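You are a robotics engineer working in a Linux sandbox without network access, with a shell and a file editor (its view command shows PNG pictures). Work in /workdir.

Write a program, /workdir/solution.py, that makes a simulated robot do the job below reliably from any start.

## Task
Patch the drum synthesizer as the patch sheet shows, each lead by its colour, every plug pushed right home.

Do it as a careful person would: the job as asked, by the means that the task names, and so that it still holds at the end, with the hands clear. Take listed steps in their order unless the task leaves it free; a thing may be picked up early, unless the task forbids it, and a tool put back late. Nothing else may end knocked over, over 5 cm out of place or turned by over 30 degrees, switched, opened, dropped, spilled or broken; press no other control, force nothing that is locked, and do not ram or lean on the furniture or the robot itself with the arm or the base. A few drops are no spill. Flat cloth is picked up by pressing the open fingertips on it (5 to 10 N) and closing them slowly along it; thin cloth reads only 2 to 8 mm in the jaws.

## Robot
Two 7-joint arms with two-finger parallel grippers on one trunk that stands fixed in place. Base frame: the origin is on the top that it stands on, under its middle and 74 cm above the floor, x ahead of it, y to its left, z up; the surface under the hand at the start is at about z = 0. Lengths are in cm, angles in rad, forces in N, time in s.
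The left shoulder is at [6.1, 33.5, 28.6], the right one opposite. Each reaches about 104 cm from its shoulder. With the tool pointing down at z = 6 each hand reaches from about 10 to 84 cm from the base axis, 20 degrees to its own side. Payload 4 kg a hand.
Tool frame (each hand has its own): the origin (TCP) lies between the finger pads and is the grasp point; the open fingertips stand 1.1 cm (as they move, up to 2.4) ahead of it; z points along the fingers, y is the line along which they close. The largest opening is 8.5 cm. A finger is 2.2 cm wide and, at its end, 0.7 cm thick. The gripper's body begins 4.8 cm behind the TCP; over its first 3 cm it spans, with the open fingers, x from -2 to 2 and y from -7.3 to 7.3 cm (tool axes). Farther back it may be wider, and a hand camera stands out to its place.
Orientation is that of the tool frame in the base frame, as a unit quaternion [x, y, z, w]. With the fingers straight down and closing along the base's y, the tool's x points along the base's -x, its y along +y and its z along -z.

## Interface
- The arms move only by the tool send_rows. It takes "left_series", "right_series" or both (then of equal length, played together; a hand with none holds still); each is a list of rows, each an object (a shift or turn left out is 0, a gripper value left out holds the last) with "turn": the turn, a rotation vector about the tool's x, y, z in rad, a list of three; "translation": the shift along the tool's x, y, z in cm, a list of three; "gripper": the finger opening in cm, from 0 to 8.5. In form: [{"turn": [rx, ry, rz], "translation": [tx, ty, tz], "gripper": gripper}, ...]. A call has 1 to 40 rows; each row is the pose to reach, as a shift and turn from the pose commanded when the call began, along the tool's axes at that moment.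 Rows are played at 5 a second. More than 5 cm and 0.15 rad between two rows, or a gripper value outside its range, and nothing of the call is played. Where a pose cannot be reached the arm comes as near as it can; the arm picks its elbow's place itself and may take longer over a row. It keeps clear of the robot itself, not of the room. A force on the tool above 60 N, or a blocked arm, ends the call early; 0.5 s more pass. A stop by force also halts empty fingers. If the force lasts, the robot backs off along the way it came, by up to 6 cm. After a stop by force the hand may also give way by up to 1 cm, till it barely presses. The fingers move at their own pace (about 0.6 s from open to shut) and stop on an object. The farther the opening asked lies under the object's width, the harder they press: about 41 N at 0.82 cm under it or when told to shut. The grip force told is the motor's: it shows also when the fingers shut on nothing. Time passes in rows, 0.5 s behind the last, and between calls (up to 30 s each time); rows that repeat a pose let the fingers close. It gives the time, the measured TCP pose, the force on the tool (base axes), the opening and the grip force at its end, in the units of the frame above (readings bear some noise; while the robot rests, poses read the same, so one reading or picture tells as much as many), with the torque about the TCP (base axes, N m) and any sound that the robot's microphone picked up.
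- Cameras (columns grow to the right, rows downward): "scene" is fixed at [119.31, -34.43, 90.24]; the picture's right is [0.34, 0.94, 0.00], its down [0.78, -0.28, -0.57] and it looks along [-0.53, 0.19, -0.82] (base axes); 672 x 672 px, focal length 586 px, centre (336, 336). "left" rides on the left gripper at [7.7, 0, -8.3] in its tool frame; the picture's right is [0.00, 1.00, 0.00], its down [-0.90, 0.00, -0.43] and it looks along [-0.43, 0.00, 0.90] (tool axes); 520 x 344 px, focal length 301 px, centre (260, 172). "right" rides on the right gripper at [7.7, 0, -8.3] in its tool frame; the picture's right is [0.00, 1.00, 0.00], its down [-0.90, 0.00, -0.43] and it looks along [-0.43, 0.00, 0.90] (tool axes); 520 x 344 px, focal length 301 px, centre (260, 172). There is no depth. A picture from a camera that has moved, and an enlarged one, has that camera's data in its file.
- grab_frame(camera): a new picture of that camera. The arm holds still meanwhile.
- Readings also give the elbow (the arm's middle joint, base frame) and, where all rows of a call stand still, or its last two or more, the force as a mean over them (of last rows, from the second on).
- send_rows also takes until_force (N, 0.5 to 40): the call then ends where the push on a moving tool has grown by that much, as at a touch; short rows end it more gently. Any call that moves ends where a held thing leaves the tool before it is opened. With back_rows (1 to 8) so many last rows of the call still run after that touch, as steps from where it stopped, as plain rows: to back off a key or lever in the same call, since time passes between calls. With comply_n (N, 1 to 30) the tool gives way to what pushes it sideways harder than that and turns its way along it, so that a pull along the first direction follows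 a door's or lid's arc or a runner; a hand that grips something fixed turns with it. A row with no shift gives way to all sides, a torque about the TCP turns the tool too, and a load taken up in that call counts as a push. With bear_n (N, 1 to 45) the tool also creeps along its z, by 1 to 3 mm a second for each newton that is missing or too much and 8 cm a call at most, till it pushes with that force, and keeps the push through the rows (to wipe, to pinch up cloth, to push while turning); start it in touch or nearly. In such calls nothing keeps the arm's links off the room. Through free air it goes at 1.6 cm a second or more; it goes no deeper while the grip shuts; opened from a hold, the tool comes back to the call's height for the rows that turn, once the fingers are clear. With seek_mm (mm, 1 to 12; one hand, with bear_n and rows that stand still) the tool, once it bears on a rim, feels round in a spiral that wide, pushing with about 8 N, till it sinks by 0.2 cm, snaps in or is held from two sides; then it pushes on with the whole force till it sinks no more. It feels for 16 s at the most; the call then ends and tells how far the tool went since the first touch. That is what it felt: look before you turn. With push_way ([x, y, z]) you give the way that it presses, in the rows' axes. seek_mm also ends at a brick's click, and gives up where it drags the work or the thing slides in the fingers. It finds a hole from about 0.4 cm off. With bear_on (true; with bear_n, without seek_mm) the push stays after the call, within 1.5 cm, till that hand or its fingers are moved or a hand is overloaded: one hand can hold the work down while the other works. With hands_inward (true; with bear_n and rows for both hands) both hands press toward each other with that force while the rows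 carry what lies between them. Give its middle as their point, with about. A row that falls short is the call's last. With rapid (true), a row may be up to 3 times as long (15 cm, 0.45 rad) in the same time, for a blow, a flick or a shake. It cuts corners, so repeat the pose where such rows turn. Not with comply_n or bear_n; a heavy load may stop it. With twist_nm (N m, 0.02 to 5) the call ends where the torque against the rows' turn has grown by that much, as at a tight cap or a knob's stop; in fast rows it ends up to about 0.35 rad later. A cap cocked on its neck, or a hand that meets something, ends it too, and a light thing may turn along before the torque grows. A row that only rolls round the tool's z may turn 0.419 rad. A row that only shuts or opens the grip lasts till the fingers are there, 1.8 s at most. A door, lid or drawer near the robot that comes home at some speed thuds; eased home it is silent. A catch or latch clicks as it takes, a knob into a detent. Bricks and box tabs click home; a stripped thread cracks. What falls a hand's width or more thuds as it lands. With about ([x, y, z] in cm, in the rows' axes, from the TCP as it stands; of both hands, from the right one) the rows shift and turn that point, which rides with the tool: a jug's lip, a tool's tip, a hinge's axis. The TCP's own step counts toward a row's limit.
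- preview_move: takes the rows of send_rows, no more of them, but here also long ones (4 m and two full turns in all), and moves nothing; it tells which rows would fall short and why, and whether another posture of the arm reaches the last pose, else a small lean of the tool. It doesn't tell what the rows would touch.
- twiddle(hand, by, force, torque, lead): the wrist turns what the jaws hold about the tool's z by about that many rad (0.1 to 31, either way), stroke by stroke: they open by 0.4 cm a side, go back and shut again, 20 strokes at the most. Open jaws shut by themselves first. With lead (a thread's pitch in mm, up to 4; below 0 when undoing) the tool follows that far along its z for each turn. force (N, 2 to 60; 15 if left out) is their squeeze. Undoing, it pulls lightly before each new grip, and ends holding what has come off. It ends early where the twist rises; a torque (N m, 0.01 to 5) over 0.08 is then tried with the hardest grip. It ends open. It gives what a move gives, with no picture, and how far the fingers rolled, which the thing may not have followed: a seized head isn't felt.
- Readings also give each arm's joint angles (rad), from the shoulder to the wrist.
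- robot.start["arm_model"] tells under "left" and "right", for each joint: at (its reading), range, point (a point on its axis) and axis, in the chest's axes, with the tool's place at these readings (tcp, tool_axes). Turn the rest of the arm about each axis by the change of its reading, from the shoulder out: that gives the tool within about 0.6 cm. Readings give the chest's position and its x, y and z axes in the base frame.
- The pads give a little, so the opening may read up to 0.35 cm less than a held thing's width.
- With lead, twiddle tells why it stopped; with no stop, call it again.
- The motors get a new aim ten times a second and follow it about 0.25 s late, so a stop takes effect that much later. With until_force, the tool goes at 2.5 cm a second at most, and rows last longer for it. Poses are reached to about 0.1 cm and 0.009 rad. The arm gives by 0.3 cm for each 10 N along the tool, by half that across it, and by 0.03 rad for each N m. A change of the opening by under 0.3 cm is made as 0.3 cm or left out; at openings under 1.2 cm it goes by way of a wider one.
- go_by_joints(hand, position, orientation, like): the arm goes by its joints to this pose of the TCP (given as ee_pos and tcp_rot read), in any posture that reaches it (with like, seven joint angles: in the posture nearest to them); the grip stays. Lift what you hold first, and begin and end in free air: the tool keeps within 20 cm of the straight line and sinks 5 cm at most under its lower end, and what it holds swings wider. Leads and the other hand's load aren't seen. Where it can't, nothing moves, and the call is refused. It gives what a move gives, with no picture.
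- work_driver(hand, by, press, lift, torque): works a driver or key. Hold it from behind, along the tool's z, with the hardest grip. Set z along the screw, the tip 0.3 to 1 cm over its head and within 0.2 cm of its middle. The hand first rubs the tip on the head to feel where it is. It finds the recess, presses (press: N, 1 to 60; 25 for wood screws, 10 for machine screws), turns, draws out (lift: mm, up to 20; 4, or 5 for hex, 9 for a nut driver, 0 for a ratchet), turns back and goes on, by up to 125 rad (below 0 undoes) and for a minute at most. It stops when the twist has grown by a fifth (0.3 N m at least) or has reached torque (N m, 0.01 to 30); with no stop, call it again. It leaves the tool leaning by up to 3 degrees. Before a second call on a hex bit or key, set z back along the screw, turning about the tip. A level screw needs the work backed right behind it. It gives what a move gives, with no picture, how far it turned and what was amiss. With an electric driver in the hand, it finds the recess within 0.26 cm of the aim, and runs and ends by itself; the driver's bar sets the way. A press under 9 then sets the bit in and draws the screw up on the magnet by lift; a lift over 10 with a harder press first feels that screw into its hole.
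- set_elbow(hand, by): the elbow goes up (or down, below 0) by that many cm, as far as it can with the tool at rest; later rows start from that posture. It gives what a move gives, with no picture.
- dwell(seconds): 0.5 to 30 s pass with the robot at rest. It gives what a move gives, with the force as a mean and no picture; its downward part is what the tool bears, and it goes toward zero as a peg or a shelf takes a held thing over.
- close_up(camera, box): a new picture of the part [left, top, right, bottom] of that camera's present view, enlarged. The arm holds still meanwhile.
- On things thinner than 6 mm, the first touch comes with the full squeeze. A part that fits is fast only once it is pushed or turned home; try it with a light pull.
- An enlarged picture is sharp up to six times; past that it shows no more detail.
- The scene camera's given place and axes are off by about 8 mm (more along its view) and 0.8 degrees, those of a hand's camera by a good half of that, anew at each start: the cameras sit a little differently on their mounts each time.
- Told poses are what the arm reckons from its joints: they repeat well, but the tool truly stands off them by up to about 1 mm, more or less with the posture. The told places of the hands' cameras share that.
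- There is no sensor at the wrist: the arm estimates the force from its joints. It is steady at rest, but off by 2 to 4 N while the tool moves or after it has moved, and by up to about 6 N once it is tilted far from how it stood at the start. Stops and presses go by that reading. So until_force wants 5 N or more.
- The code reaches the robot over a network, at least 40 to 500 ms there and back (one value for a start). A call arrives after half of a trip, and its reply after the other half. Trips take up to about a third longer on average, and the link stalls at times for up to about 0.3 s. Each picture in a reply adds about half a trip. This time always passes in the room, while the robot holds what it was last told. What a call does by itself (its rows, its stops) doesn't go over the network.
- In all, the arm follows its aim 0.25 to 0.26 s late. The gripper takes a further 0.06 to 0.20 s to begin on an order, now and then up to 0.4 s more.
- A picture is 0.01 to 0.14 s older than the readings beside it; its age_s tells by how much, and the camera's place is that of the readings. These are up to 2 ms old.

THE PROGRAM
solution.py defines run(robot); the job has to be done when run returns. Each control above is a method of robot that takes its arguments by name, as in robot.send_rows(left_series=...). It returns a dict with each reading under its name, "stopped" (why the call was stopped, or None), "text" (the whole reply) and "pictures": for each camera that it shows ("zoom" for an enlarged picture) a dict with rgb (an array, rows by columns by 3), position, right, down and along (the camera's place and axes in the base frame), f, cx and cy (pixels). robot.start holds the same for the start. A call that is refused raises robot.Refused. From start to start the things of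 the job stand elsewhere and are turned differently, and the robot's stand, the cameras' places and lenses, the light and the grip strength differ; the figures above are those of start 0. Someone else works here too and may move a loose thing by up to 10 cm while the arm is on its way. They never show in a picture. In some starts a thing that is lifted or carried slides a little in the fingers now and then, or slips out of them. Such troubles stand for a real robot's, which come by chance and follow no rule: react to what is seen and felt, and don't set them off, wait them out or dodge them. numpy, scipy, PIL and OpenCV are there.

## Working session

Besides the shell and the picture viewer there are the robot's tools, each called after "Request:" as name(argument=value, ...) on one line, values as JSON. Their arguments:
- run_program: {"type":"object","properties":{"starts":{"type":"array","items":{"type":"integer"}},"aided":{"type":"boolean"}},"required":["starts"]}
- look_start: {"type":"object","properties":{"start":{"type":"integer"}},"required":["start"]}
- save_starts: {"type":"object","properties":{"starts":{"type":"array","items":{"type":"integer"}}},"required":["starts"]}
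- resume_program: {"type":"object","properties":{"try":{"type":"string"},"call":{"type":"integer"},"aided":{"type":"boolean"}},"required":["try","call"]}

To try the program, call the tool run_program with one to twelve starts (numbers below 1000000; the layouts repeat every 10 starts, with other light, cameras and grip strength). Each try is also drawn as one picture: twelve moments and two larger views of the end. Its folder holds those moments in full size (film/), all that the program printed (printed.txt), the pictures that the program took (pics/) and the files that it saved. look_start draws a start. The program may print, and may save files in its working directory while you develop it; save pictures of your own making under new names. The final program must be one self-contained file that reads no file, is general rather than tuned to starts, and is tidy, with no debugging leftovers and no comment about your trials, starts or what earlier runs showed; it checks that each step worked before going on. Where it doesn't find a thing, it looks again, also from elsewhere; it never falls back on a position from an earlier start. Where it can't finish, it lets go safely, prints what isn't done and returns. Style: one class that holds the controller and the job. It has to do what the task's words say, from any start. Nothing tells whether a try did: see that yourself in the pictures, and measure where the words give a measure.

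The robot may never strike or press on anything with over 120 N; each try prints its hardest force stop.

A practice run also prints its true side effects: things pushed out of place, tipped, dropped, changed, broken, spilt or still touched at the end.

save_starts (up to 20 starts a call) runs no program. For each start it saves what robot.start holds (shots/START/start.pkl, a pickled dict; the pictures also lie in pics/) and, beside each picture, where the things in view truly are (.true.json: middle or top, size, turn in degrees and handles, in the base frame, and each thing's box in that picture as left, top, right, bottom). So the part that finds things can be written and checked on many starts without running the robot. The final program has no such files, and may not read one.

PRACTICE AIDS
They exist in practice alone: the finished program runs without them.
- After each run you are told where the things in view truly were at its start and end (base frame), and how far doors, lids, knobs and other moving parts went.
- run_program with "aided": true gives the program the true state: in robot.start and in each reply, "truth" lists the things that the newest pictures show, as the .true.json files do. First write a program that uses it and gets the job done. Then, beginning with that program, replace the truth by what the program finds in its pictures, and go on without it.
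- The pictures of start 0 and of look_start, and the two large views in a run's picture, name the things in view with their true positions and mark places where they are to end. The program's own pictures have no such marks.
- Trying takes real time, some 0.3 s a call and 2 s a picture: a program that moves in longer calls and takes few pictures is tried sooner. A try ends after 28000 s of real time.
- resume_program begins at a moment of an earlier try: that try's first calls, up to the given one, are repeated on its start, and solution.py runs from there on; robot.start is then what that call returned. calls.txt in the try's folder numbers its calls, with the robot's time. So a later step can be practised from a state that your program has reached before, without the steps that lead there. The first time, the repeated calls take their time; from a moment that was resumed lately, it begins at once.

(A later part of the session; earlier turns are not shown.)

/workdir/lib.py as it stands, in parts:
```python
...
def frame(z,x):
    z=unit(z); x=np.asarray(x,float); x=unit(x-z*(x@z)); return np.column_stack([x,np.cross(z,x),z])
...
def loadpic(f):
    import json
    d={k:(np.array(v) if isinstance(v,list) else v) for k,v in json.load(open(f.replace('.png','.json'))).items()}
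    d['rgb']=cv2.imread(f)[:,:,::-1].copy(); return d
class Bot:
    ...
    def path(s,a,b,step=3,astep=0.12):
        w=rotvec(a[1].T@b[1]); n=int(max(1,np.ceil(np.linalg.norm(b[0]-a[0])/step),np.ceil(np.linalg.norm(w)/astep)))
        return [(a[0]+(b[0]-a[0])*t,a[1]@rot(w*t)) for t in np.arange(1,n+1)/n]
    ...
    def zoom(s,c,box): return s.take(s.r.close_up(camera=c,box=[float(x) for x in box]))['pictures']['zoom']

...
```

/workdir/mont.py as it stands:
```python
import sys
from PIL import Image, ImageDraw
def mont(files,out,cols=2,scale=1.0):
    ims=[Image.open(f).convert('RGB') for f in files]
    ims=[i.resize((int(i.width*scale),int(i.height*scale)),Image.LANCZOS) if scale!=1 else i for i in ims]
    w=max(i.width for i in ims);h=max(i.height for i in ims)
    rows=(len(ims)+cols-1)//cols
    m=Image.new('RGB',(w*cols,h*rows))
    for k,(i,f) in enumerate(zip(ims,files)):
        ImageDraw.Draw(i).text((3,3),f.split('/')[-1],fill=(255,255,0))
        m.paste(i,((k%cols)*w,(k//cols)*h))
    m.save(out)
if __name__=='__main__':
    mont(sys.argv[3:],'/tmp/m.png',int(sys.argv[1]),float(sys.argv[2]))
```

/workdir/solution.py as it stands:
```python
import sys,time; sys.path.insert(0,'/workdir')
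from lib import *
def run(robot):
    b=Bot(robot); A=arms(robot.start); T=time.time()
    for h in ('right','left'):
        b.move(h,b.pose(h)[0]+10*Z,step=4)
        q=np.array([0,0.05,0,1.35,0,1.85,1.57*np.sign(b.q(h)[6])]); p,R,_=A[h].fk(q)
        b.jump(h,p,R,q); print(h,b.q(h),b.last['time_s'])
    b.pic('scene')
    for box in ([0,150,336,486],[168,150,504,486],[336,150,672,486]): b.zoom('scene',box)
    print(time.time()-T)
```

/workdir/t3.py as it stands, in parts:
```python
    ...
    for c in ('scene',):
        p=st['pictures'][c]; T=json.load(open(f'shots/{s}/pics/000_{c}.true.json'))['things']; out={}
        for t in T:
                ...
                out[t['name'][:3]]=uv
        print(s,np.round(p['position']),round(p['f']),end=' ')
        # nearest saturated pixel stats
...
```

View /tmp/m.png

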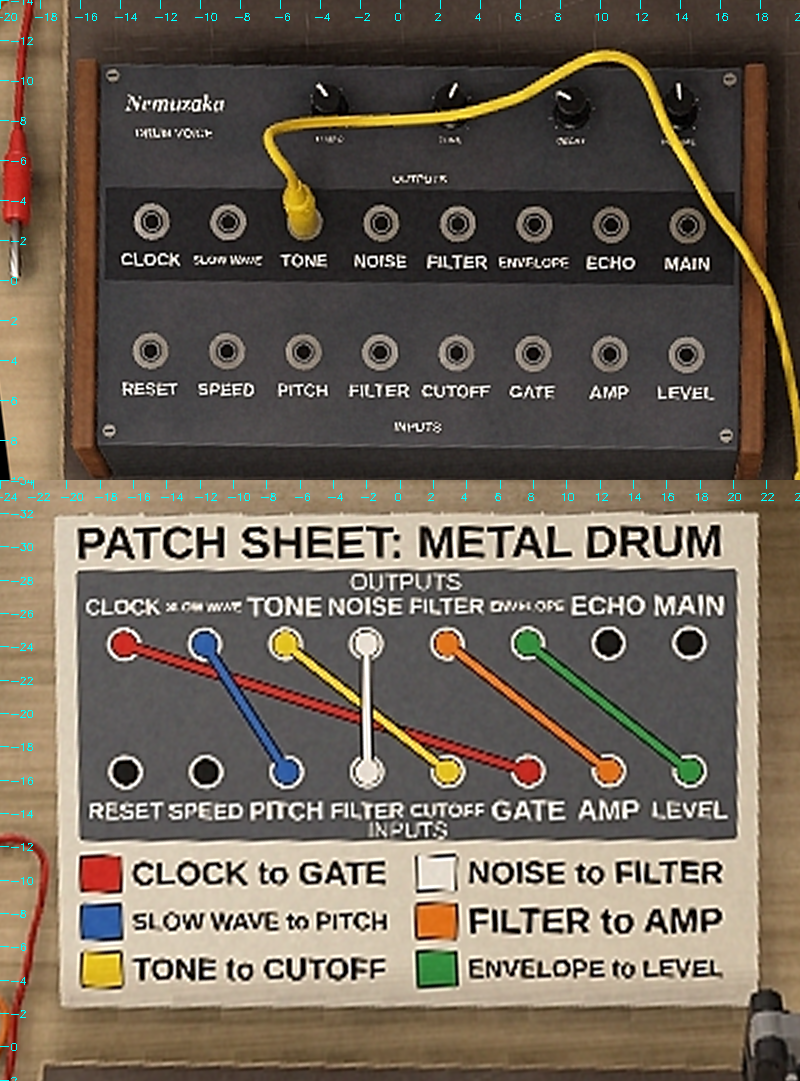

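```bash
cd /workdir; cat > t5.py <<'E'
from lib import *
import glob,json
import matplotlib; matplotlib.use('Agg')
E
python3 -c "import matplotlib" 2>&1; cat > t5.py <<'E'
from lib import *
import glob
ims=[]
for s in (0,2,5,6,1,4):
    f=sorted(glob.glob(f'runs/014_start{s}/pics/*zoom.png'))[0]; p=loadpic(f); rgb=p['rgb']
    if s in(5,6): rgb=rgb[200:]
    hsv=cv2.cvtColor(cv2.GaussianBlur(rgb,(0,0),0.8).astype(np.float32)/255,cv2.COLOR_RGB2HSV); H=(hsv[...,0]+60)%360-60
    h,_,_=np.histogram2d(1-hsv[...,1].ravel(),H.ravel(),bins=(100,160),range=((0,1),(-15,65)))
    a=cv2.resize(np.clip(np.log1p(h)*60,0,255).astype(np.uint8),None,fx=3,fy=3,interpolation=0); a=cv2.cvtColor(a,cv2.COLOR_GRAY2RGB)
    for x in range(-10,65,10): cv2.putText(a,str(x),((x+15)*6-5,295),0,0.4,(0,255,255))
    for y in range(2,10,2): cv2.putText(a,str(y/10),(0,300-y*30+4),0,0.4,(0,255,255))
    ims.append(a)
cv2.imwrite('/tmp/m.png',np.vstack([np.hstack(ims[:3]),np.hstack(ims[3:])])[:,:,::-1])
E
python3 t5.py; cp /tmp/m.png /tmp/m1.png; python3 mont.py 2 1 $(for s in 5 6; do ls runs/014_start$s/pics/*zoom.png | head -1; done)
```

```text
Traceback (most recent call last):
  File "<string>", line 1, in <module>
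    import matplotlib
ModuleNotFoundError: No module named 'matplotlib'
```

View /tmp/m1.png

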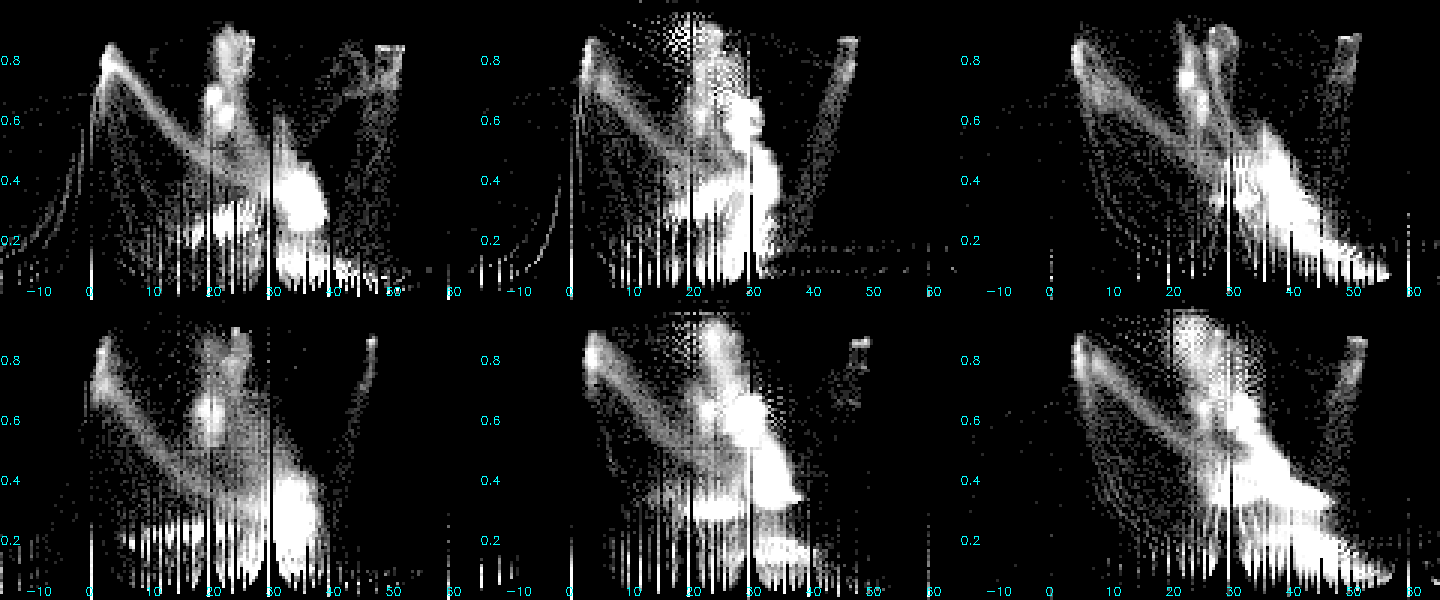

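View /tmp/m.png

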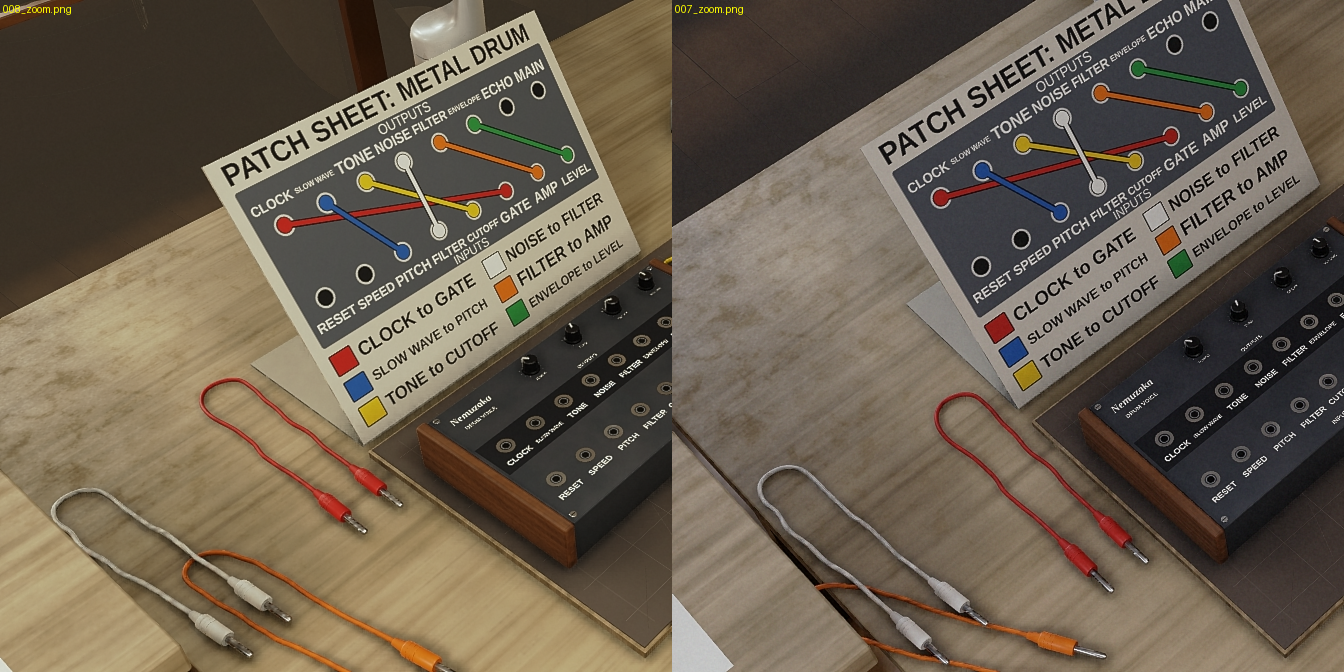

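```bash
mkdir -p /workdir/src; cd /workdir
cat > build.sh <<'E'
#!/bin/sh
cd /workdir; cat src/[0-9]*.py > solution.py; python3 -m py_compile solution.py
E
chmod +x build.sh
cat > src/1_head.py <<'E'
"""Patch the drum synthesizer as its patch sheet shows.

Each plug is picked up by its barrel, stood up in the fingers against the synthesizer's front
edge, measured there with the hand camera and pushed into its jack until it snaps home.
Lengths are in cm and angles in rad. A pose is a pair (position, axes as columns).
"""
from types import SimpleNamespace

import cv2
import numpy as np
from scipy.optimize import least_squares
from scipy.spatial.transform import Rotation

HANDS = ('left', 'right')
UP = np.array([0., 0., 1.])
DEG = np.pi / 180

# A plug, from its shoulder (where the pin leaves the barrel), and its cable.
PIN, BARREL, RELIEF, CABLE = 3.0, 3.3, 1.3, 45.
RADIUS = 0.675
HUES = {'red': 2., 'orange': 25., 'yellow': 50., 'green': 132., 'blue': 220.}
COLOURS = (*HUES, 'white')

# The synthesizer, from the middle of its jacks: x along the rows, y to the back, z up.
JACKS = np.array([[3.83 * (k - 3.5), y, 0.] for y in (3.25, -3.25) for k in range(8)])
FRONT, BACK, END, HEIGHT, MAT = -7.87, 11.2, 17.2, 5.6, 1.1
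MAT_SIZE = np.array([70., 38.])

# The sheet, from the middle of its foot: x to the right, y up the paper.
SHEET_SIZE, SHEET_LEAN = np.array([42., 29.7]), 32 * DEG
MARKS = np.array([[4.84 * (k - 3.5), y] for y in (21.85, 14.15) for k in range(8)])

# The gripper, in the tool frame.
PAD, TIP = 1.1, 2.43


def unit(v):
    v = np.asarray(v, float)
    return v / np.maximum(np.linalg.norm(v, axis=-1, keepdims=True), 1e-9)


def length(v):
    return np.linalg.norm(v, axis=-1)


def dot(a, b):
    return (a * b).sum(-1, keepdims=True)


def apply(R, v):
    return (R @ np.asarray(v, float)[..., None])[..., 0]


def turn(axis, angle):
    """Rotation matrices about unit axes."""
    K = np.cross(np.eye(3), np.asarray(axis, float)[..., None, :])
    angle = np.asarray(angle, float)[..., None, None]
    return np.eye(3) + np.sin(angle) * K + (1 - np.cos(angle)) * (K @ K)


def heading(yaw, pitch=0.):
    yaw, pitch = np.broadcast_arrays(yaw, pitch)
    return np.stack([np.cos(yaw) * np.cos(pitch), np.sin(yaw) * np.cos(pitch), np.sin(pitch)], -1)


def axes(z, x):
    """The frame with this z whose x is as near to the given one as can be."""
    z, x = np.broadcast_arrays(unit(z), x)
    x = unit(x - z * dot(x, z))
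    return np.stack([x, np.cross(z, x), z], -1)


def grid(*values):
    return [g.ravel() for g in np.meshgrid(*values, indexing='ij')]


def ramp(x, low, high):
    return np.clip((x - low) / (high - low), 0, 1)


def box_distance(points, low, high):
    out = np.maximum(np.asarray(low) - points, points - np.asarray(high))
    return length(np.maximum(out, 0)) + np.minimum(out.max(-1), 0)


def project(view, points):
    d = (points - view.at) @ view.axes
    return view.centre + view.f * d[..., :2] / np.maximum(d[..., 2:], 0.1)


def rays(view, pixels):
    d = (np.asarray(pixels, float) - view.centre) / view.f
    return unit(d @ view.axes[:, :2].T + view.axes[:, 2])


def at_height(view, pixels, z):
    ray = rays(view, pixels)
    return view.at + ray * (z - view.at[2]) / np.minimum(ray[..., 2:], -0.05)


def in_view(view, points, margin=0.):
    pixels = project(view, points)
    return np.all((pixels > margin) & (pixels < np.array(view.rgb.shape[1::-1]) - margin), -1)


def sample(image, pixels):
    flat = (pixels.reshape(len(pixels), -1, 2) - 0.5).astype(np.float32)
    values = cv2.remap(image, flat, None, cv2.INTER_LINEAR, borderMode=cv2.BORDER_REPLICATE)
    return values.reshape(pixels.shape[:-1] + image.shape[2:])


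def flatten(view, image, middle, right, down, size, scale):
    """The image as it lies on a rectangle in space, at scale pixels a cm."""
    shape = np.round(np.asarray(size) * scale).astype(int)
    corner = middle - right * (shape[0] - 1) / 2 / scale - down * (shape[1] - 1) / 2 / scale
    lens = np.array([[view.f, 0, view.centre[0] - 0.5], [0, view.f, view.centre[1] - 0.5], [0, 0, 1]])
    warp = lens @ view.axes.T @ np.column_stack([right / scale, down / scale, corner - view.at])
    return cv2.warpPerspective(image, warp, tuple(shape), flags=cv2.INTER_LINEAR | cv2.WARP_INVERSE_MAP,
                               borderMode=cv2.BORDER_REPLICATE)


def blur(image, sigma):
    return cv2.GaussianBlur(image, (0, 0), max(sigma, 0.3))


def peak(image):
    """The highest value and its place (column, row), to a fraction of a pixel."""
    row, col = np.unravel_index(image[1:-1, 1:-1].argmax(), np.subtract(image.shape, 2))
    near = image[row:row + 3, col:col + 3]
    shift = [np.clip((c - a) / max(4 * b - 2 * a - 2 * c, 1e-9), -0.5, 0.5) for a, b, c in (near[1], near[:, 1])]
    return near[1, 1], np.array([col, row]) + 1 + shift


def maximise(score, start, spread, rng, rounds=12, tries=300):
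    """Cross-entropy search; score takes one candidate a row."""
    best, mean, cov = np.array(start, float), np.array(start, float), np.diag(np.square(spread))
    for _ in range(rounds):
        candidates = np.vstack([best, rng.multivariate_normal(mean, cov, tries)])
        values = score(candidates)
        elite = candidates[np.argsort(-values)[:tries // 10]]
        best, mean, cov = elite[0], elite.mean(0), 0.25 * cov + np.cov(elite.T)
    return best, values.max()


class Setback(Exception):
    """A step did not work out."""


E
cat > src/4_see.py <<'E'
    # ------------------------------------------------------------------ synthesizer, mat and sheet

    def picture(self, camera, around=None, span=0.):
        """A new picture; enlarged to show span cm about a point if one is given."""
        if around is None:
            raw = self.robot.grab_frame(camera=camera)['pictures'][camera]
        else:
            whole = self.lens(camera)
            size = np.array(whole.rgb.shape[1::-1], float)
            half = size / 2 * np.clip(span * whole.f / length(around - whole.at) / size.min(), 1 / 6, 1)
            middle = np.clip(project(whole, around), half, size - half)
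            box = np.concatenate([middle - half, middle + half])
            raw = self.robot.close_up(camera=camera, box=box.tolist())['pictures']['zoom']
        return self.make_view(camera, raw)

    def make_view(self, camera, raw):
        told = np.array(raw['position'], float), axes(raw['along'], np.array(raw['right'], float))
        view = SimpleNamespace(camera=camera, rgb=np.asarray(raw['rgb'], np.float32) / 255, told=told,
                               f=raw['f'], centre=np.array([raw['cx'], raw['cy']], float), tints={})
        view.grey = np.log(view.rgb.mean(-1) + 0.04)
        return self.mounted(view, self.mount_error[camera])

    @staticmethod
    def mounted(view, error):
        """The view, moved by how its camera truly sits on its mount."""
        view.at = view.told[0] + view.told[1] @ error[:3]
        view.axes = view.told[1] @ Rotation.from_rotvec(error[3:]).as_matrix()
        return view

    def lens(self, camera):
        """The geometry of a camera's whole view as it stands now."""
        view = SimpleNamespace(**vars(self.first_view[camera]))
        if camera in HANDS:
            (p, R), (offset, turned) = self.pose(camera), self.mount[camera]
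            view.told = p + R @ offset, R @ turned
        return self.mounted(view, self.mount_error[camera])

    def on_synth(self, points):
        return self.synth[0] + np.asarray(points, float) @ self.synth[1].T

    def from_synth(self, points):
        return (points - self.synth[0]) @ self.synth[1]

    @staticmethod
    def match(view, template, scale, planes, size):
        """Where a template fits best on the given planes: likeness, middle, right and down."""
        best = (-1., None, None, None)
        grey = blur(view.grey, 0.4 * view.f / length(planes[0][0] - view.at) / scale)
        for middle, right, down in planes:
            flat = flatten(view, grey, middle, right, down, size, scale)
            likeness = np.nan_to_num(cv2.matchTemplate(flat, template, cv2.TM_CCOEFF_NORMED))
            value, place = peak(np.where(likeness < 0.999, likeness, 0))
            shift = (place - (np.array(likeness.shape[::-1]) - 1) / 2) / scale
            if value > best[0]:
                best = value, middle + shift[0] * right + shift[1] * down, right, down
        return best

    def find_synth(self, view, middle, yaws, size, scale):
        """Look for the panel, with its dark band, rings and labels."""
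        x, y = np.meshgrid(np.arange(-15.95, 16, 0.1), np.arange(7.75, -7.8, -0.1))
        panel = np.where((abs(x) < 15.7) & (abs(y - 2.6) < 2.3), 0.14, 0.27)
        for jack in JACKS:
            r = np.hypot(x - jack[0], y - jack[1])
            panel = np.where(r < 0.4, 0.08, np.where(r < 0.92, 0.48, panel))
            panel += 0.28 * ((abs(x - jack[0]) < 1.3) & (abs(y - jack[1] + 1.9) < 0.35))
        panel = cv2.resize(panel.astype(np.float32), None, fx=scale / 10, fy=scale / 10, interpolation=cv2.INTER_AREA)
        planes = [(middle, heading(yaw), heading(yaw - np.pi / 2)) for yaw in yaws]
        likeness, middle, right, _ = self.match(view, blur(np.log(panel + 0.04), 0.5), scale, planes, size)
        return likeness, (middle, axes(UP, right))

    def find_rings(self, view):
        """The jacks that show clearly, each with its pixel."""
        scale, right, down = 14, self.synth[1][:, 0], -self.synth[1][:, 1]
        r = np.hypot(*np.mgrid[-17:18, -17:18]) / scale
        ring, rim = ramp(r, 0.6, 0.7) * ramp(r, 0.96, 0.86), ramp(r, 0.9, 1.0) * ramp(r, 1.22, 1.12)
        kernel = (ring / ring.sum() - rim / rim.sum()).astype(np.float32)
        found = {}
        for index, jack in enumerate(self.on_synth(JACKS)):
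            if in_view(view, jack, 1.5 * view.f / length(jack - view.at)):
                flat = flatten(view, view.grey, jack, right, down, (4.5, 4.5), scale)
                answer = cv2.matchTemplate(flat, kernel, cv2.TM_CCORR)
                value, place = peak(answer)
                shift = (place - (len(answer) - 1) / 2) / scale
                if value > 0.22:
                    found[index] = project(view, jack + shift[0] * right + shift[1] * down)
        return found

    def adjust(self, sightings):
        """Fit the synthesizer's pose and the cameras' mounts to the rings seen; give the scatter in cm."""
        cameras = sorted({view.camera for view, _ in sightings})

        def misfit(x):
            self.synth = x[:3], turn(UP, x[3])
            jacks, out = self.on_synth(JACKS), [[(x[2] - MAT - HEIGHT) / 0.3]]
            for camera, error in zip(cameras, x[4:].reshape(-1, 6)):
                self.mount_error[camera] = error
                out.append(error / np.repeat([0.4, 0.5 * DEG], 3) / (2 if camera == 'scene' else 1))
            for view, rings in sightings:
                seen = jacks[list(rings)]
                off = project(self.mounted(view, self.mount_error[view.camera]), seen) - list(rings.values())
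                out.append((off * length(seen - view.at)[:, None] / view.f).ravel() / 0.08)
            return np.concatenate(out)

        start = [*self.synth[0], self.yaw(self.synth), *np.ravel([self.mount_error[c] for c in cameras])]
        best = least_squares(misfit, start, loss='soft_l1', x_scale='jac').x
        return 0.08 * np.median(abs(misfit(best)[1 + 6 * len(cameras):]))

    @staticmethod
    def yaw(pose):
        return np.arctan2(pose[1][1, 0], pose[1][0, 0])

    def find_mat(self, view):
        """Fit the outline of the dark mat that the synthesizer stands on."""
        t = np.linspace(-0.47, 0.47, 16)[:, None]
        normals = np.repeat([[1., 0, 0], [-1, 0, 0], [0, 1, 0], [0, -1, 0]], len(t), 0)
        edge = (normals / 2 + np.tile(t, (4, 1)) * normals[:, [1, 0, 2]]) * [*MAT_SIZE, 0]
        grey, top = blur(view.grey, 0.7), self.synth[0][2] - HEIGHT

        def score(x):
            R, middle = turn(UP, x[:, 2]), np.column_stack([x[:, :2], np.full(len(x), top)])
            shade = lambda out: sample(grey, project(view, middle[:, None] + (edge + out * normals) @ R.mT))
            return sum(np.clip(shade(d) - shade(-d), -0.3, 0.4).mean(1) for d in (0.3, 1., 2.5))

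        x, _ = maximise(score, [*self.on_synth([15, 0, 0])[:2], self.yaw(self.synth)], [5, 5, 0.06], self.rng)
        self.mat = np.array([*x[:2], top]), turn(UP, x[2])

    def find_sheet(self, view):
        """Look for the sheet's diagram near the synthesizer; give the colour of each of its marks."""
        x, y = np.meshgrid(np.arange(-20.75, 20.8, 0.1), np.arange(27.15, 9.2, -0.1))
        paper = np.where((abs(x) < 19.75) & (abs(y - 18.2) < 8.05), 0.33, 0.8)
        for mark in MARKS:
            r = np.hypot(x - mark[0], y - mark[1])
            paper = np.where((r > 0.8) & (r < 1.05), 0.8, paper)
            paper += 0.17 * ((abs(x - mark[0]) < 2.2) & (abs(abs(y - 18) - 6.15) < 0.45) & (abs(y - mark[1]) < 4))
        middle, yaw, lean = self.on_synth([3, 31, 9]), self.yaw(self.synth), SHEET_LEAN
        for scale, size, steps, leans in ((1.5, (90, 60), (8 * DEG, 6.), [0]), (3, (50, 26), (2 * DEG, 1.5), [-1, 0, 1])):
            template = cv2.resize(paper.astype(np.float32), None, fx=scale / 10, fy=scale / 10,
                                  interpolation=cv2.INTER_AREA)
            planes = [(middle + b * steps[1] * unit(middle - view.at), heading(yaw + a * steps[0]),
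                       heading(yaw + a * steps[0] - np.pi / 2, lean + c * 3 * DEG - np.pi / 2))
                      for a, b, c in zip(*grid(range(-4, 5), range(-3, 4), leans))]
            likeness, middle, right, down = self.match(view, blur(np.log(template + 0.04), 0.5), scale, planes, size)
            yaw = np.arctan2(right[1], right[0])
        marks = middle + MARKS[:, :1] * right - (MARKS[:, 1:] - 18.2) * down
        if likeness < 0.6 or not in_view(view, marks).all():
            return None
        foot = at_height(view, project(view, middle + 18.2 * down), 0.)
        self.sheet = foot, axes(UP, right)
        spots = marks[:, None] + 0.3 * np.array([right, -right, down, -down, 0 * right])
        hsv = cv2.cvtColor(np.median(sample(view.rgb, project(view, spots)), 1)[None], cv2.COLOR_RGB2HSV)[0]
        return [None if v < 0.4 * hsv[:, 2].max() else 'white' if s < 0.35 else
                min(HUES, key=lambda colour: abs((h - HUES[colour] + 180) % 360 - 180)) for h, s, v in hsv]

    # ------------------------------------------------------------------ plugs in pictures

    @staticmethod
    def tint(view, colour):
        """How much each pixel looks like the colour; for white, only differences count."""
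        if colour not in view.tints:
            rgb = blur(view.rgb, 0.7)
            hue, saturation, value = np.moveaxis(cv2.cvtColor(rgb, cv2.COLOR_RGB2HSV), -1, 0)
            if colour == 'white':
                tint = 2 * np.log(rgb.min(-1) + 0.04) - ramp(saturation, 0.2, 0.5)
            else:
                off = abs((hue - HUES[colour] + 180) % 360 - 180)
                tint = ramp(off, 40, 22) if colour in ('green', 'blue') else ramp(off, 15, 9)
                low = {'orange': 0.6, 'yellow': 0.48, 'red': 0.45}.get(colour, 0.3)
                tint = tint * ramp(saturation, low, low + 0.18) * ramp(value, 0.08, 0.18)
            view.tints[colour] = tint.astype(np.float32)
        return view.tints[colour]

    def plug_score(self, view, colour, shoulder, axis, steps):
        """The mean contrast, 0 to 1, across the outline of plugs at these shoulders and axes."""
        ray = unit(shoulder - 1.6 * axis - view.at)
        side, ahead = unit(np.cross(axis, ray)), unit(axis - ray * dot(axis, ray))
        bulge = np.cross(side, axis)
        bulge *= np.sign(dot(bulge, ahead))
        # Each row: behind the shoulder, to the side, round the end face; outward to the side, ahead.
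        half = [(s, RADIUS, 0, 1, 0) for s in np.linspace(0.3, 2.9, 6)]
        half += [(s, 0.41 - 0.1 * (s - BARREL), 0, 1, 0) for s in (3.9, 4.2, 4.5)]
        half += [(0.03, r, np.sqrt(0.64 ** 2 - r * r), 0.2, 1) for r in (0.38, 0.45, 0.52)]
        half += [(BARREL - 0.08, 0.56, -0.3, 0.5, -0.87)]
        s, r, b, out, on = np.vstack([half, half * np.array([1, -1, 1, -1, 1])]).T[..., None]
        points = shoulder[:, None] - s * axis[:, None] + r * side[:, None] + b * bulge[:, None]
        pixels = project(view, points)
        across = project(view, points + 0.1 * (out * side[:, None] + on * ahead[:, None])) - pixels
        tint, total = self.tint(view, colour), 0
        for step in steps:
            total += np.clip(sample(tint, pixels - 10 * step * across) - sample(tint, pixels + 10 * step * across), -0.3, 1)
        return (total * in_view(view, points)).mean(1) / len(steps)

    def support(self, points):
        """The height of what lies under these points: panel, mat or table."""
        at, on_mat = self.from_synth(points), (points - self.mat[0]) @ self.mat[1]
        panel = (abs(at[..., 0]) < END) & (at[..., 1] > FRONT) & (at[..., 1] < BACK)
        return np.where(panel, self.synth[0][2], self.mat[0][2] * np.all(abs(on_mat[..., :2]) < MAT_SIZE / 2, -1))

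    def spot_plugs(self, view, colour):
        """The loose plugs of a colour that one picture shows, taken to lie level, the clearest first."""
        height, width = view.grey.shape
        scale = view.f / length(at_height(view, [width / 2, height / 2], 1.) - view.at)
        tint = self.tint(view, colour)
        blob = blur(tint, 0.35 * scale) - blur(tint, 1.2 * scale)
        reach = 2 * int(0.6 * scale) + 1
        rows, cols = np.nonzero((blob >= cv2.dilate(blob, np.ones((reach, reach)))) & (blob > 0.2))
        pixels = np.column_stack([cols, rows])[np.argsort(-blob[rows, cols])] + 0.5
        middles = at_height(view, pixels, RADIUS)
        for level in (self.mat[0][2], self.synth[0][2]):
            raised = at_height(view, pixels, level + RADIUS)
            middles = np.where(self.support(raised)[:, None] >= level, raised, middles)
        found = []
        yaw, back, aside = grid(np.arange(0, 360, 12) * DEG, np.linspace(0.4, 2.9, 6), (-0.2, 0, 0.2))
        for middle in middles[self.may_hold_plug(view, middles, colour)][:25]:
            shoulders = middle + back[:, None] * heading(yaw) + aside[:, None] * heading(yaw + np.pi / 2)
            k = self.plug_score(view, colour, shoulders, heading(yaw), (0.3,)).argmax()
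            level = lambda x: (np.column_stack([x[:, :2], np.full(len(x), middle[2])]), heading(x[:, 2]))
            x, score = maximise(lambda x: self.plug_score(view, colour, *level(x), (0.15, 0.3)),
                                [*shoulders[k, :2], yaw[k]], [0.2, 0.2, 0.1], self.rng, 4, 100)
            found.append(SimpleNamespace(colour=colour, shoulder=level(x[None])[0][0], axis=heading(x[2]), score=score))
        plugs = []
        for plug in sorted(found, key=lambda plug: -plug.score):
            if plug.score > 0.3 and all(length(self.middle(plug) - self.middle(other)) > 1.2 for other in plugs):
                plugs.append(plug)
        return plugs

    @staticmethod
    def middle(plug):
        return plug.shoulder - BARREL / 2 * plug.axis

    def may_hold_plug(self, view, points, colour):
        """False far from the work, on the sheet, and where a seated plug of this colour shows."""
        at = self.from_synth(points)
        good = (abs(at[:, 0]) < 65) & (at[:, 1] > -30) & (at[:, 1] < 55)
        way = points[:, None] + np.linspace(0, 50, 101)[:, None] * unit(view.at - points)[:, None]
        good &= self.sheet_distance(way).min(1) > 0.3
        for jack in self.seated.get(colour, ()):
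            good &= length(way - self.on_synth(JACKS[jack]) - 1.8 * UP).min(1) > 1.8
        return good

    def sheet_distance(self, points):
        at = (points - self.sheet[0]) @ self.sheet[1]
        sin, cos = np.sin(SHEET_LEAN), np.cos(SHEET_LEAN)
        block = box_distance(at, [-SHEET_SIZE[0] / 2, 0, -5], [SHEET_SIZE[0] / 2, 17, SHEET_SIZE[1] * cos])
        return np.maximum(block, at[..., 2] * sin - at[..., 1] * cos)

E
cat > src/2_init.py <<'E'
class Patcher:
    """The controller of both arms, and the job."""

    def __init__(self, robot):
        self.robot, self.readings = robot, robot.start
        self.rng = np.random.default_rng(0)
        self.aim = {hand: self.pose(hand) for hand in HANDS}
        self.mount_error = {camera: np.zeros(6) for camera in ('scene', *HANDS)}
        self.first_view = {camera: self.make_view(camera, raw) for camera, raw in robot.start['pictures'].items()}
        self.mount = {}
        for hand in HANDS:
            (p, R), (at, turned) = self.pose(hand), self.first_view[hand].told
            self.mount[hand] = R.T @ (at - p), R.T @ turned
        self.synth = self.mat = self.sheet = None
        self.patch, self.seated = {}, {}

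    def pose(self, hand):
        return (np.array(self.readings[hand + '_ee_pos'], float),
                Rotation.from_quat(self.readings[hand + '_tcp_rot']).as_matrix())

E
./build.sh; cat > dev.py <<'E'
import sys,json,glob,pickle,time,cv2,numpy as np
sys.path.insert(0,'/workdir')
import solution as S
from solution import *
np.set_printoptions(precision=2,suppress=True,linewidth=170)
def raw(f):
    d=json.load(open(f.replace('.png','.json'))); d['rgb']=cv2.imread(f)[:,:,::-1].copy(); return d
def fake(s):
    class R:
        class Refused(Exception): pass
    R.start=pickle.load(open(f'/workdir/shots/{s%20}/start.pkl','rb')); return Patcher(R)
def truth(s):
    T={}
    for k in (s%10,s%10+10):
        for c in ('scene','left','right'):
            for t in json.load(open(f'/workdir/shots/{k}/pics/000_{c}.true.json'))['things']:
                if 'plug' in t['name']: T[(t['name'].split()[0],tuple(np.round(t['centre'],0)))]=t
    return [SimpleNamespace(colour=k[0],axis=heading((t['yaw']-90)*DEG),shoulder=np.array(t['centre'])+0.8*heading((t['yaw']-90)*DEG),score=1) for k,t in T.items()]
def img(view): return np.ascontiguousarray((view.rgb[:,:,::-1]*255).astype(np.uint8))
def line(im,view,P,col=(0,255,255),closed=False): cv2.polylines(im,[np.round((project(view,np.array(P))-0.5)*8).astype(np.int32)],closed,col,1,cv2.LINE_AA,3)
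def tile(ims,cols,scale=1,out='/tmp/m.png'):
    ims=[cv2.resize(i,None,fx=scale,fy=scale,interpolation=cv2.INTER_AREA) for i in ims]
    h=max(i.shape[0] for i in ims); w=max(i.shape[1] for i in ims); M=np.zeros((h*((len(ims)+cols-1)//cols),w*cols,3),np.uint8)
    for k,i in enumerate(ims): M[k//cols*h:k//cols*h+i.shape[0],k%cols*w:k%cols*w+i.shape[1]]=i
    cv2.imwrite(out,M)
E
cat > t6.py <<'E'
from dev import *
ims=[];W={}
for s in range(10):
    P=fake(s); v=P.make_view('scene',raw(sorted(glob.glob(f'runs/014_start{s}/pics/*scene.png'))[-1])); t=time.time()
    l1,P.synth=P.find_synth(v,np.array([60,0,6.7]),np.arange(0,360,4)*DEG,(170,170),2)
    l2,P.synth=P.find_synth(v,P.synth[0],P.yaw(P.synth)+np.arange(-4,4.1,0.5)*DEG,(38,22),5)
    t1=time.time(); P.find_mat(v); marks=P.find_sheet(v); t2=time.time()
    print(s,'%.2f %.2f'%(l1,l2),P.synth[0],'%.1f'%(P.yaw(P.synth)/DEG),'mat',P.from_synth(P.mat[0])[:2],'%.1f'%((P.yaw(P.mat)-P.yaw(P.synth))/DEG%360),'sheet',P.sheet and (P.from_synth(P.sheet[0])[:2],round((P.yaw(P.sheet)-P.yaw(P.synth))/DEG%360)),marks and ''.join((m or '-')[0] for m in marks),'%.1f %.1f'%(t1-t,t2-t1))
    im=img(v); line(im,v,P.on_synth([[-END,FRONT,0],[END,FRONT,0],[END,BACK,0],[-END,BACK,0]]),closed=True)
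    line(im,v,P.mat[0]+(np.array([[-1,-1,0],[1,-1,0],[1,1,0],[-1,1,0]])*[*MAT_SIZE/2,0])@P.mat[1].T,closed=True)
    if P.sheet:
        up=SHEET_SIZE[1]*np.array([0,np.sin(SHEET_LEAN),np.cos(SHEET_LEAN)]); line(im,v,P.sheet[0]+np.array([[-21,0,0],[21,0,0],[21,0,0]+up,[-21,0,0]+up])@P.sheet[1].T,(255,0,255),True)
        t=time.time(); out=[]
        for c in COLOURS:
            pl=P.spot_plugs(v,c); out.append(c[0]+':'+' '.join('%.2f'%p.score for p in pl))
            for p in pl: line(im,v,[p.shoulder+3*p.axis,p.shoulder-3.3*p.axis],(255,255,0)); cv2.circle(im,tuple(project(v,p.shoulder+3*p.axis).astype(int)),2,(0,0,255),-1)
        print('   ',' | '.join(out),'%.1f s'%(time.time()-t))
    ims.append(im[60:560]); W[s]=(P.synth,P.mat,P.sheet)
pickle.dump(W,open('/tmp/world.pkl','wb')); tile([ims[k] for k in (0,1,3,4,5,6)],3,0.85)
E
python3 t6.py
```

```text
0 0.80 0.78 [ 57.58 -13.75   6.7 ] 135.0 mat [15.7   0.33] 360.0 sheet (array([ 3.3 , 19.34]), 0) rbywog----bwyrog 0.2 0.2
    r:0.93 0.92 0.50 0.50 0.48 0.46 0.44 0.44 0.43 0.42 0.42 0.41 0.38 0.36 | o:0.92 0.74 0.35 0.35 0.35 0.34 | y:0.63 0.53 0.52 0.51 0.45 0.42 0.38 0.38 0.35 | g:0.77 0.75 0.40 0.36 0.33 0.31 | b:0.78 0.77 0.43 0.41 0.38 0.37 0.35 0.34 0.34 0.33 0.32 0.32 | w:1.00 1.00 0.77 0.76 0.75 0.74 0.71 0.68 0.67 0.63 0.63 0.62 0.61 0.61 0.61 0.59 0.58 0.56 0.54 0.54 0.53 0.52 0.50 0.7 s
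1 0.75 0.83 [60.42 27.04  6.7 ] 179.5 mat [16.14 -0.75] 0.0 sheet (array([ 2.57, 21.02]), 0) rbywog----bwyrog 0.2 0.2
    r:0.90 0.89 0.50 0.49 0.48 0.48 0.48 0.46 0.45 0.44 0.44 0.43 0.43 0.42 0.41 0.38 | o:0.89 0.86 0.45 0.45 0.42 0.41 0.40 0.40 0.39 0.38 0.38 0.38 0.38 0.37 0.36 0.36 0.35 0.32 | y:0.70 0.65 0.55 0.53 0.51 0.48 0.47 0.47 0.46 0.46 0.45 0.45 0.45 0.44 0.44 0.43 | g:0.87 0.84 0.49 0.49 0.44 0.43 0.42 0.41 0.41 0.40 | b:0.93 0.91 0.52 0.51 0.50 0.50 0.49 0.45 0.43 0.43 0.43 0.43 0.42 0.41 | w:1.00 1.00 0.64 0.63 0.63 0.60 0.56 0.55 0.55 0.53 0.53 0.52 0.50 0.50 0.50 0.50 0.48 0.47 0.46 0.46 0.38 0.34 0.9 s
2 0.78 0.82 [ 59.06 -20.12   6.7 ] 133.5 mat [15.51  0.97] 0.0 sheet (array([ 0.16, 20.38]), 2) rbywog----bwyrog 0.2 0.2
    r:0.90 0.89 | o:0.78 0.76 0.41 0.38 0.37 0.35 0.35 0.30 | y:0.54 0.54 0.53 0.41 0.38 0.37 0.36 0.36 0.36 0.35 0.34 0.33 0.33 0.32 0.31 | g:0.82 0.82 | b:0.88 0.85 0.35 0.35 0.30 | w:0.98 0.97 0.76 0.71 0.71 0.64 0.59 0.58 0.58 0.56 0.54 0.53 0.53 0.53 0.52 0.51 0.51 0.49 0.49 0.49 0.46 0.43 0.7 s
3 0.71 0.79 [ 60.7 -25.7   6.7] 134.5 mat [14.6   1.22] 359.8 sheet (array([ 3.17, 20.76]), 358) rbywog----bwyrog 0.3 0.3
    r:0.96 0.95 | o:0.82 0.78 0.44 0.43 0.43 0.43 0.42 0.41 0.40 0.39 0.38 0.37 0.35 0.35 0.35 0.34 0.31 | y:0.58 0.57 0.56 0.56 0.55 0.55 0.53 0.53 0.53 0.53 0.52 0.52 0.52 0.51 0.51 0.41 | g:0.90 0.89 0.46 0.44 0.43 0.40 0.40 0.40 0.39 0.39 0.38 0.38 0.37 0.36 0.35 0.35 | b:0.95 0.95 0.44 0.43 0.39 0.38 0.37 0.36 0.36 0.35 0.35 0.34 0.32 0.32 | w:1.00 1.00 0.74 0.63 0.61 0.61 0.56 0.55 0.53 0.53 0.51 0.51 0.50 0.49 0.49 0.48 0.48 0.48 0.47 0.43 0.42 0.40 0.8 s
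4 0.78 0.84 [ 71.   -30.89   6.7 ] 134.5 mat [15.38  0.94] 0.2 sheet (array([ 2.77, 23.37]), 6) rbywog----bwyrog 0.3 0.3
    r:0.90 0.90 | o:0.77 0.71 0.49 0.44 0.39 0.37 0.37 0.36 0.36 0.35 0.34 0.34 0.32 0.31 0.31 0.31 | y:0.59 0.55 0.54 0.54 0.53 0.53 0.52 0.52 0.52 0.51 0.51 0.50 0.49 0.47 0.42 | g:0.87 0.87 | b:0.93 0.89 | w:0.99 0.98 0.69 0.64 0.63 0.63 0.62 0.61 0.59 0.58 0.58 0.57 0.57 0.57 0.55 0.53 0.53 0.51 0.51 0.51 0.50 0.50 0.48 0.39 0.7 s
5 0.74 0.72 [ 62.83 -17.35   6.7 ] 135.5 mat [16.73 -0.92] 359.1 sheet (array([ 6.89, 18.89]), 0) rbywog----bwyrog 0.3 0.3
    r:0.91 0.88 | o:0.91 0.89 0.58 0.53 0.47 0.42 0.42 0.39 0.39 0.38 0.38 0.35 0.34 0.33 0.30 | y:0.55 0.54 0.54 0.54 0.53 0.47 0.46 0.45 0.43 | g:0.85 0.82 0.32 | b:0.90 0.88 | w:1.00 0.99 0.92 0.72 0.70 0.66 0.65 0.63 0.62 0.59 0.57 0.56 0.55 0.54 0.53 0.52 0.51 0.50 0.50 0.47 0.47 0.6 s
6 0.82 0.82 [ 58.63 -12.68   6.7 ] 135.5 mat [13.87  0.11] 0.0 sheet (array([ 2.73, 19.44]), 0) rbywog----bwyrog 0.3 0.3
    r:0.95 0.89 0.43 0.40 0.38 0.37 0.37 0.37 0.37 0.36 0.36 0.35 0.31 | o:0.80 0.80 0.34 0.33 0.31 0.30 0.30 | y:0.59 0.55 0.54 0.48 0.44 0.44 0.43 0.43 0.42 0.42 0.37 0.36 0.35 0.35 0.33 0.32 | g:0.80 0.76 0.35 0.34 0.32 0.32 0.31 0.31 0.31 0.31 | b:0.79 0.73 0.54 0.47 0.45 0.44 0.44 0.44 0.43 0.41 0.41 0.41 | w:0.99 0.98 0.76 0.67 0.61 0.61 0.61 0.61 0.61 0.60 0.57 0.57 0.56 0.55 0.55 0.55 0.54 0.52 0.51 0.48 0.46 0.41 0.41 0.38 0.9 s
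7 0.76 0.79 [ 62.26 -21.94   6.7 ] 134.5 mat [14.16 -0.31] 0.5 sheet (array([ 3.67, 18.  ]), 358) rbywog----bwyrog 0.3 0.3
    r:0.96 0.94 0.41 0.39 0.38 0.37 0.36 0.31 0.31 0.30 | o:0.75 0.63 0.44 0.43 0.43 0.42 0.41 0.40 0.40 0.39 0.38 0.37 0.36 0.35 0.35 0.32 0.31 0.31 0.30 | y:0.75 0.75 0.51 0.47 0.46 0.44 0.44 0.44 0.43 0.43 0.43 0.42 0.41 0.41 | g:0.95 0.94 0.46 0.43 0.42 0.42 0.41 0.41 0.40 0.40 0.39 0.33 | b:0.97 0.95 0.49 0.46 0.46 0.46 0.44 0.44 0.44 0.42 0.41 0.41 0.40 | w:1.00 1.00 0.71 0.68 0.67 0.67 0.63 0.61 0.60 0.60 0.57 0.53 0.53 0.52 0.52 0.52 0.52 0.49 0.47 0.46 0.9 s
8 0.75 0.77 [ 58.41 -12.53   6.7 ] 134.5 mat [14.34  1.02] 0.0 sheet (array([ 4.4 , 19.74]), 2) rbywog----bwyrog 0.3 0.2
    r:0.92 0.92 0.33 | o:0.81 0.78 0.48 0.48 0.36 0.34 0.33 0.31 | y:0.59 0.58 0.57 0.57 0.49 0.47 0.46 0.44 0.41 0.39 0.38 0.37 | g:0.89 0.89 0.46 0.40 0.40 0.37 0.37 0.33 0.31 | b:0.92 0.91 0.50 0.48 0.45 0.36 0.35 0.35 0.35 0.34 0.34 | w:1.00 1.00 0.79 0.66 0.65 0.63 0.62 0.60 0.60 0.59 0.58 0.58 0.57 0.56 0.55 0.54 0.52 0.52 0.52 0.51 0.49 0.47 0.40 0.7 s
9 0.78 0.79 [61.65 27.98  6.7 ] 179.5 mat [16.39  1.25] 0.1 sheet (array([ 0.9 , 21.09]), 358) rbywog----bwyrog 0.3 0.3
    r:0.90 0.87 0.39 0.36 0.35 0.32 0.30 | o:0.68 0.66 0.35 0.32 0.31 | y:0.56 0.55 0.52 0.50 0.50 0.49 0.49 0.48 0.47 0.47 0.45 0.45 0.44 0.43 0.39 0.37 | g:0.76 0.75 | b:0.75 0.74 0.51 0.43 0.43 0.41 0.40 0.40 | w:0.95 0.94 0.73 0.67 0.67 0.65 0.65 0.64 0.62 0.61 0.58 0.58 0.57 0.53 0.52 0.52 0.50 0.49 0.47 0.44 0.44 0.39 0.38 0.8 s
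```

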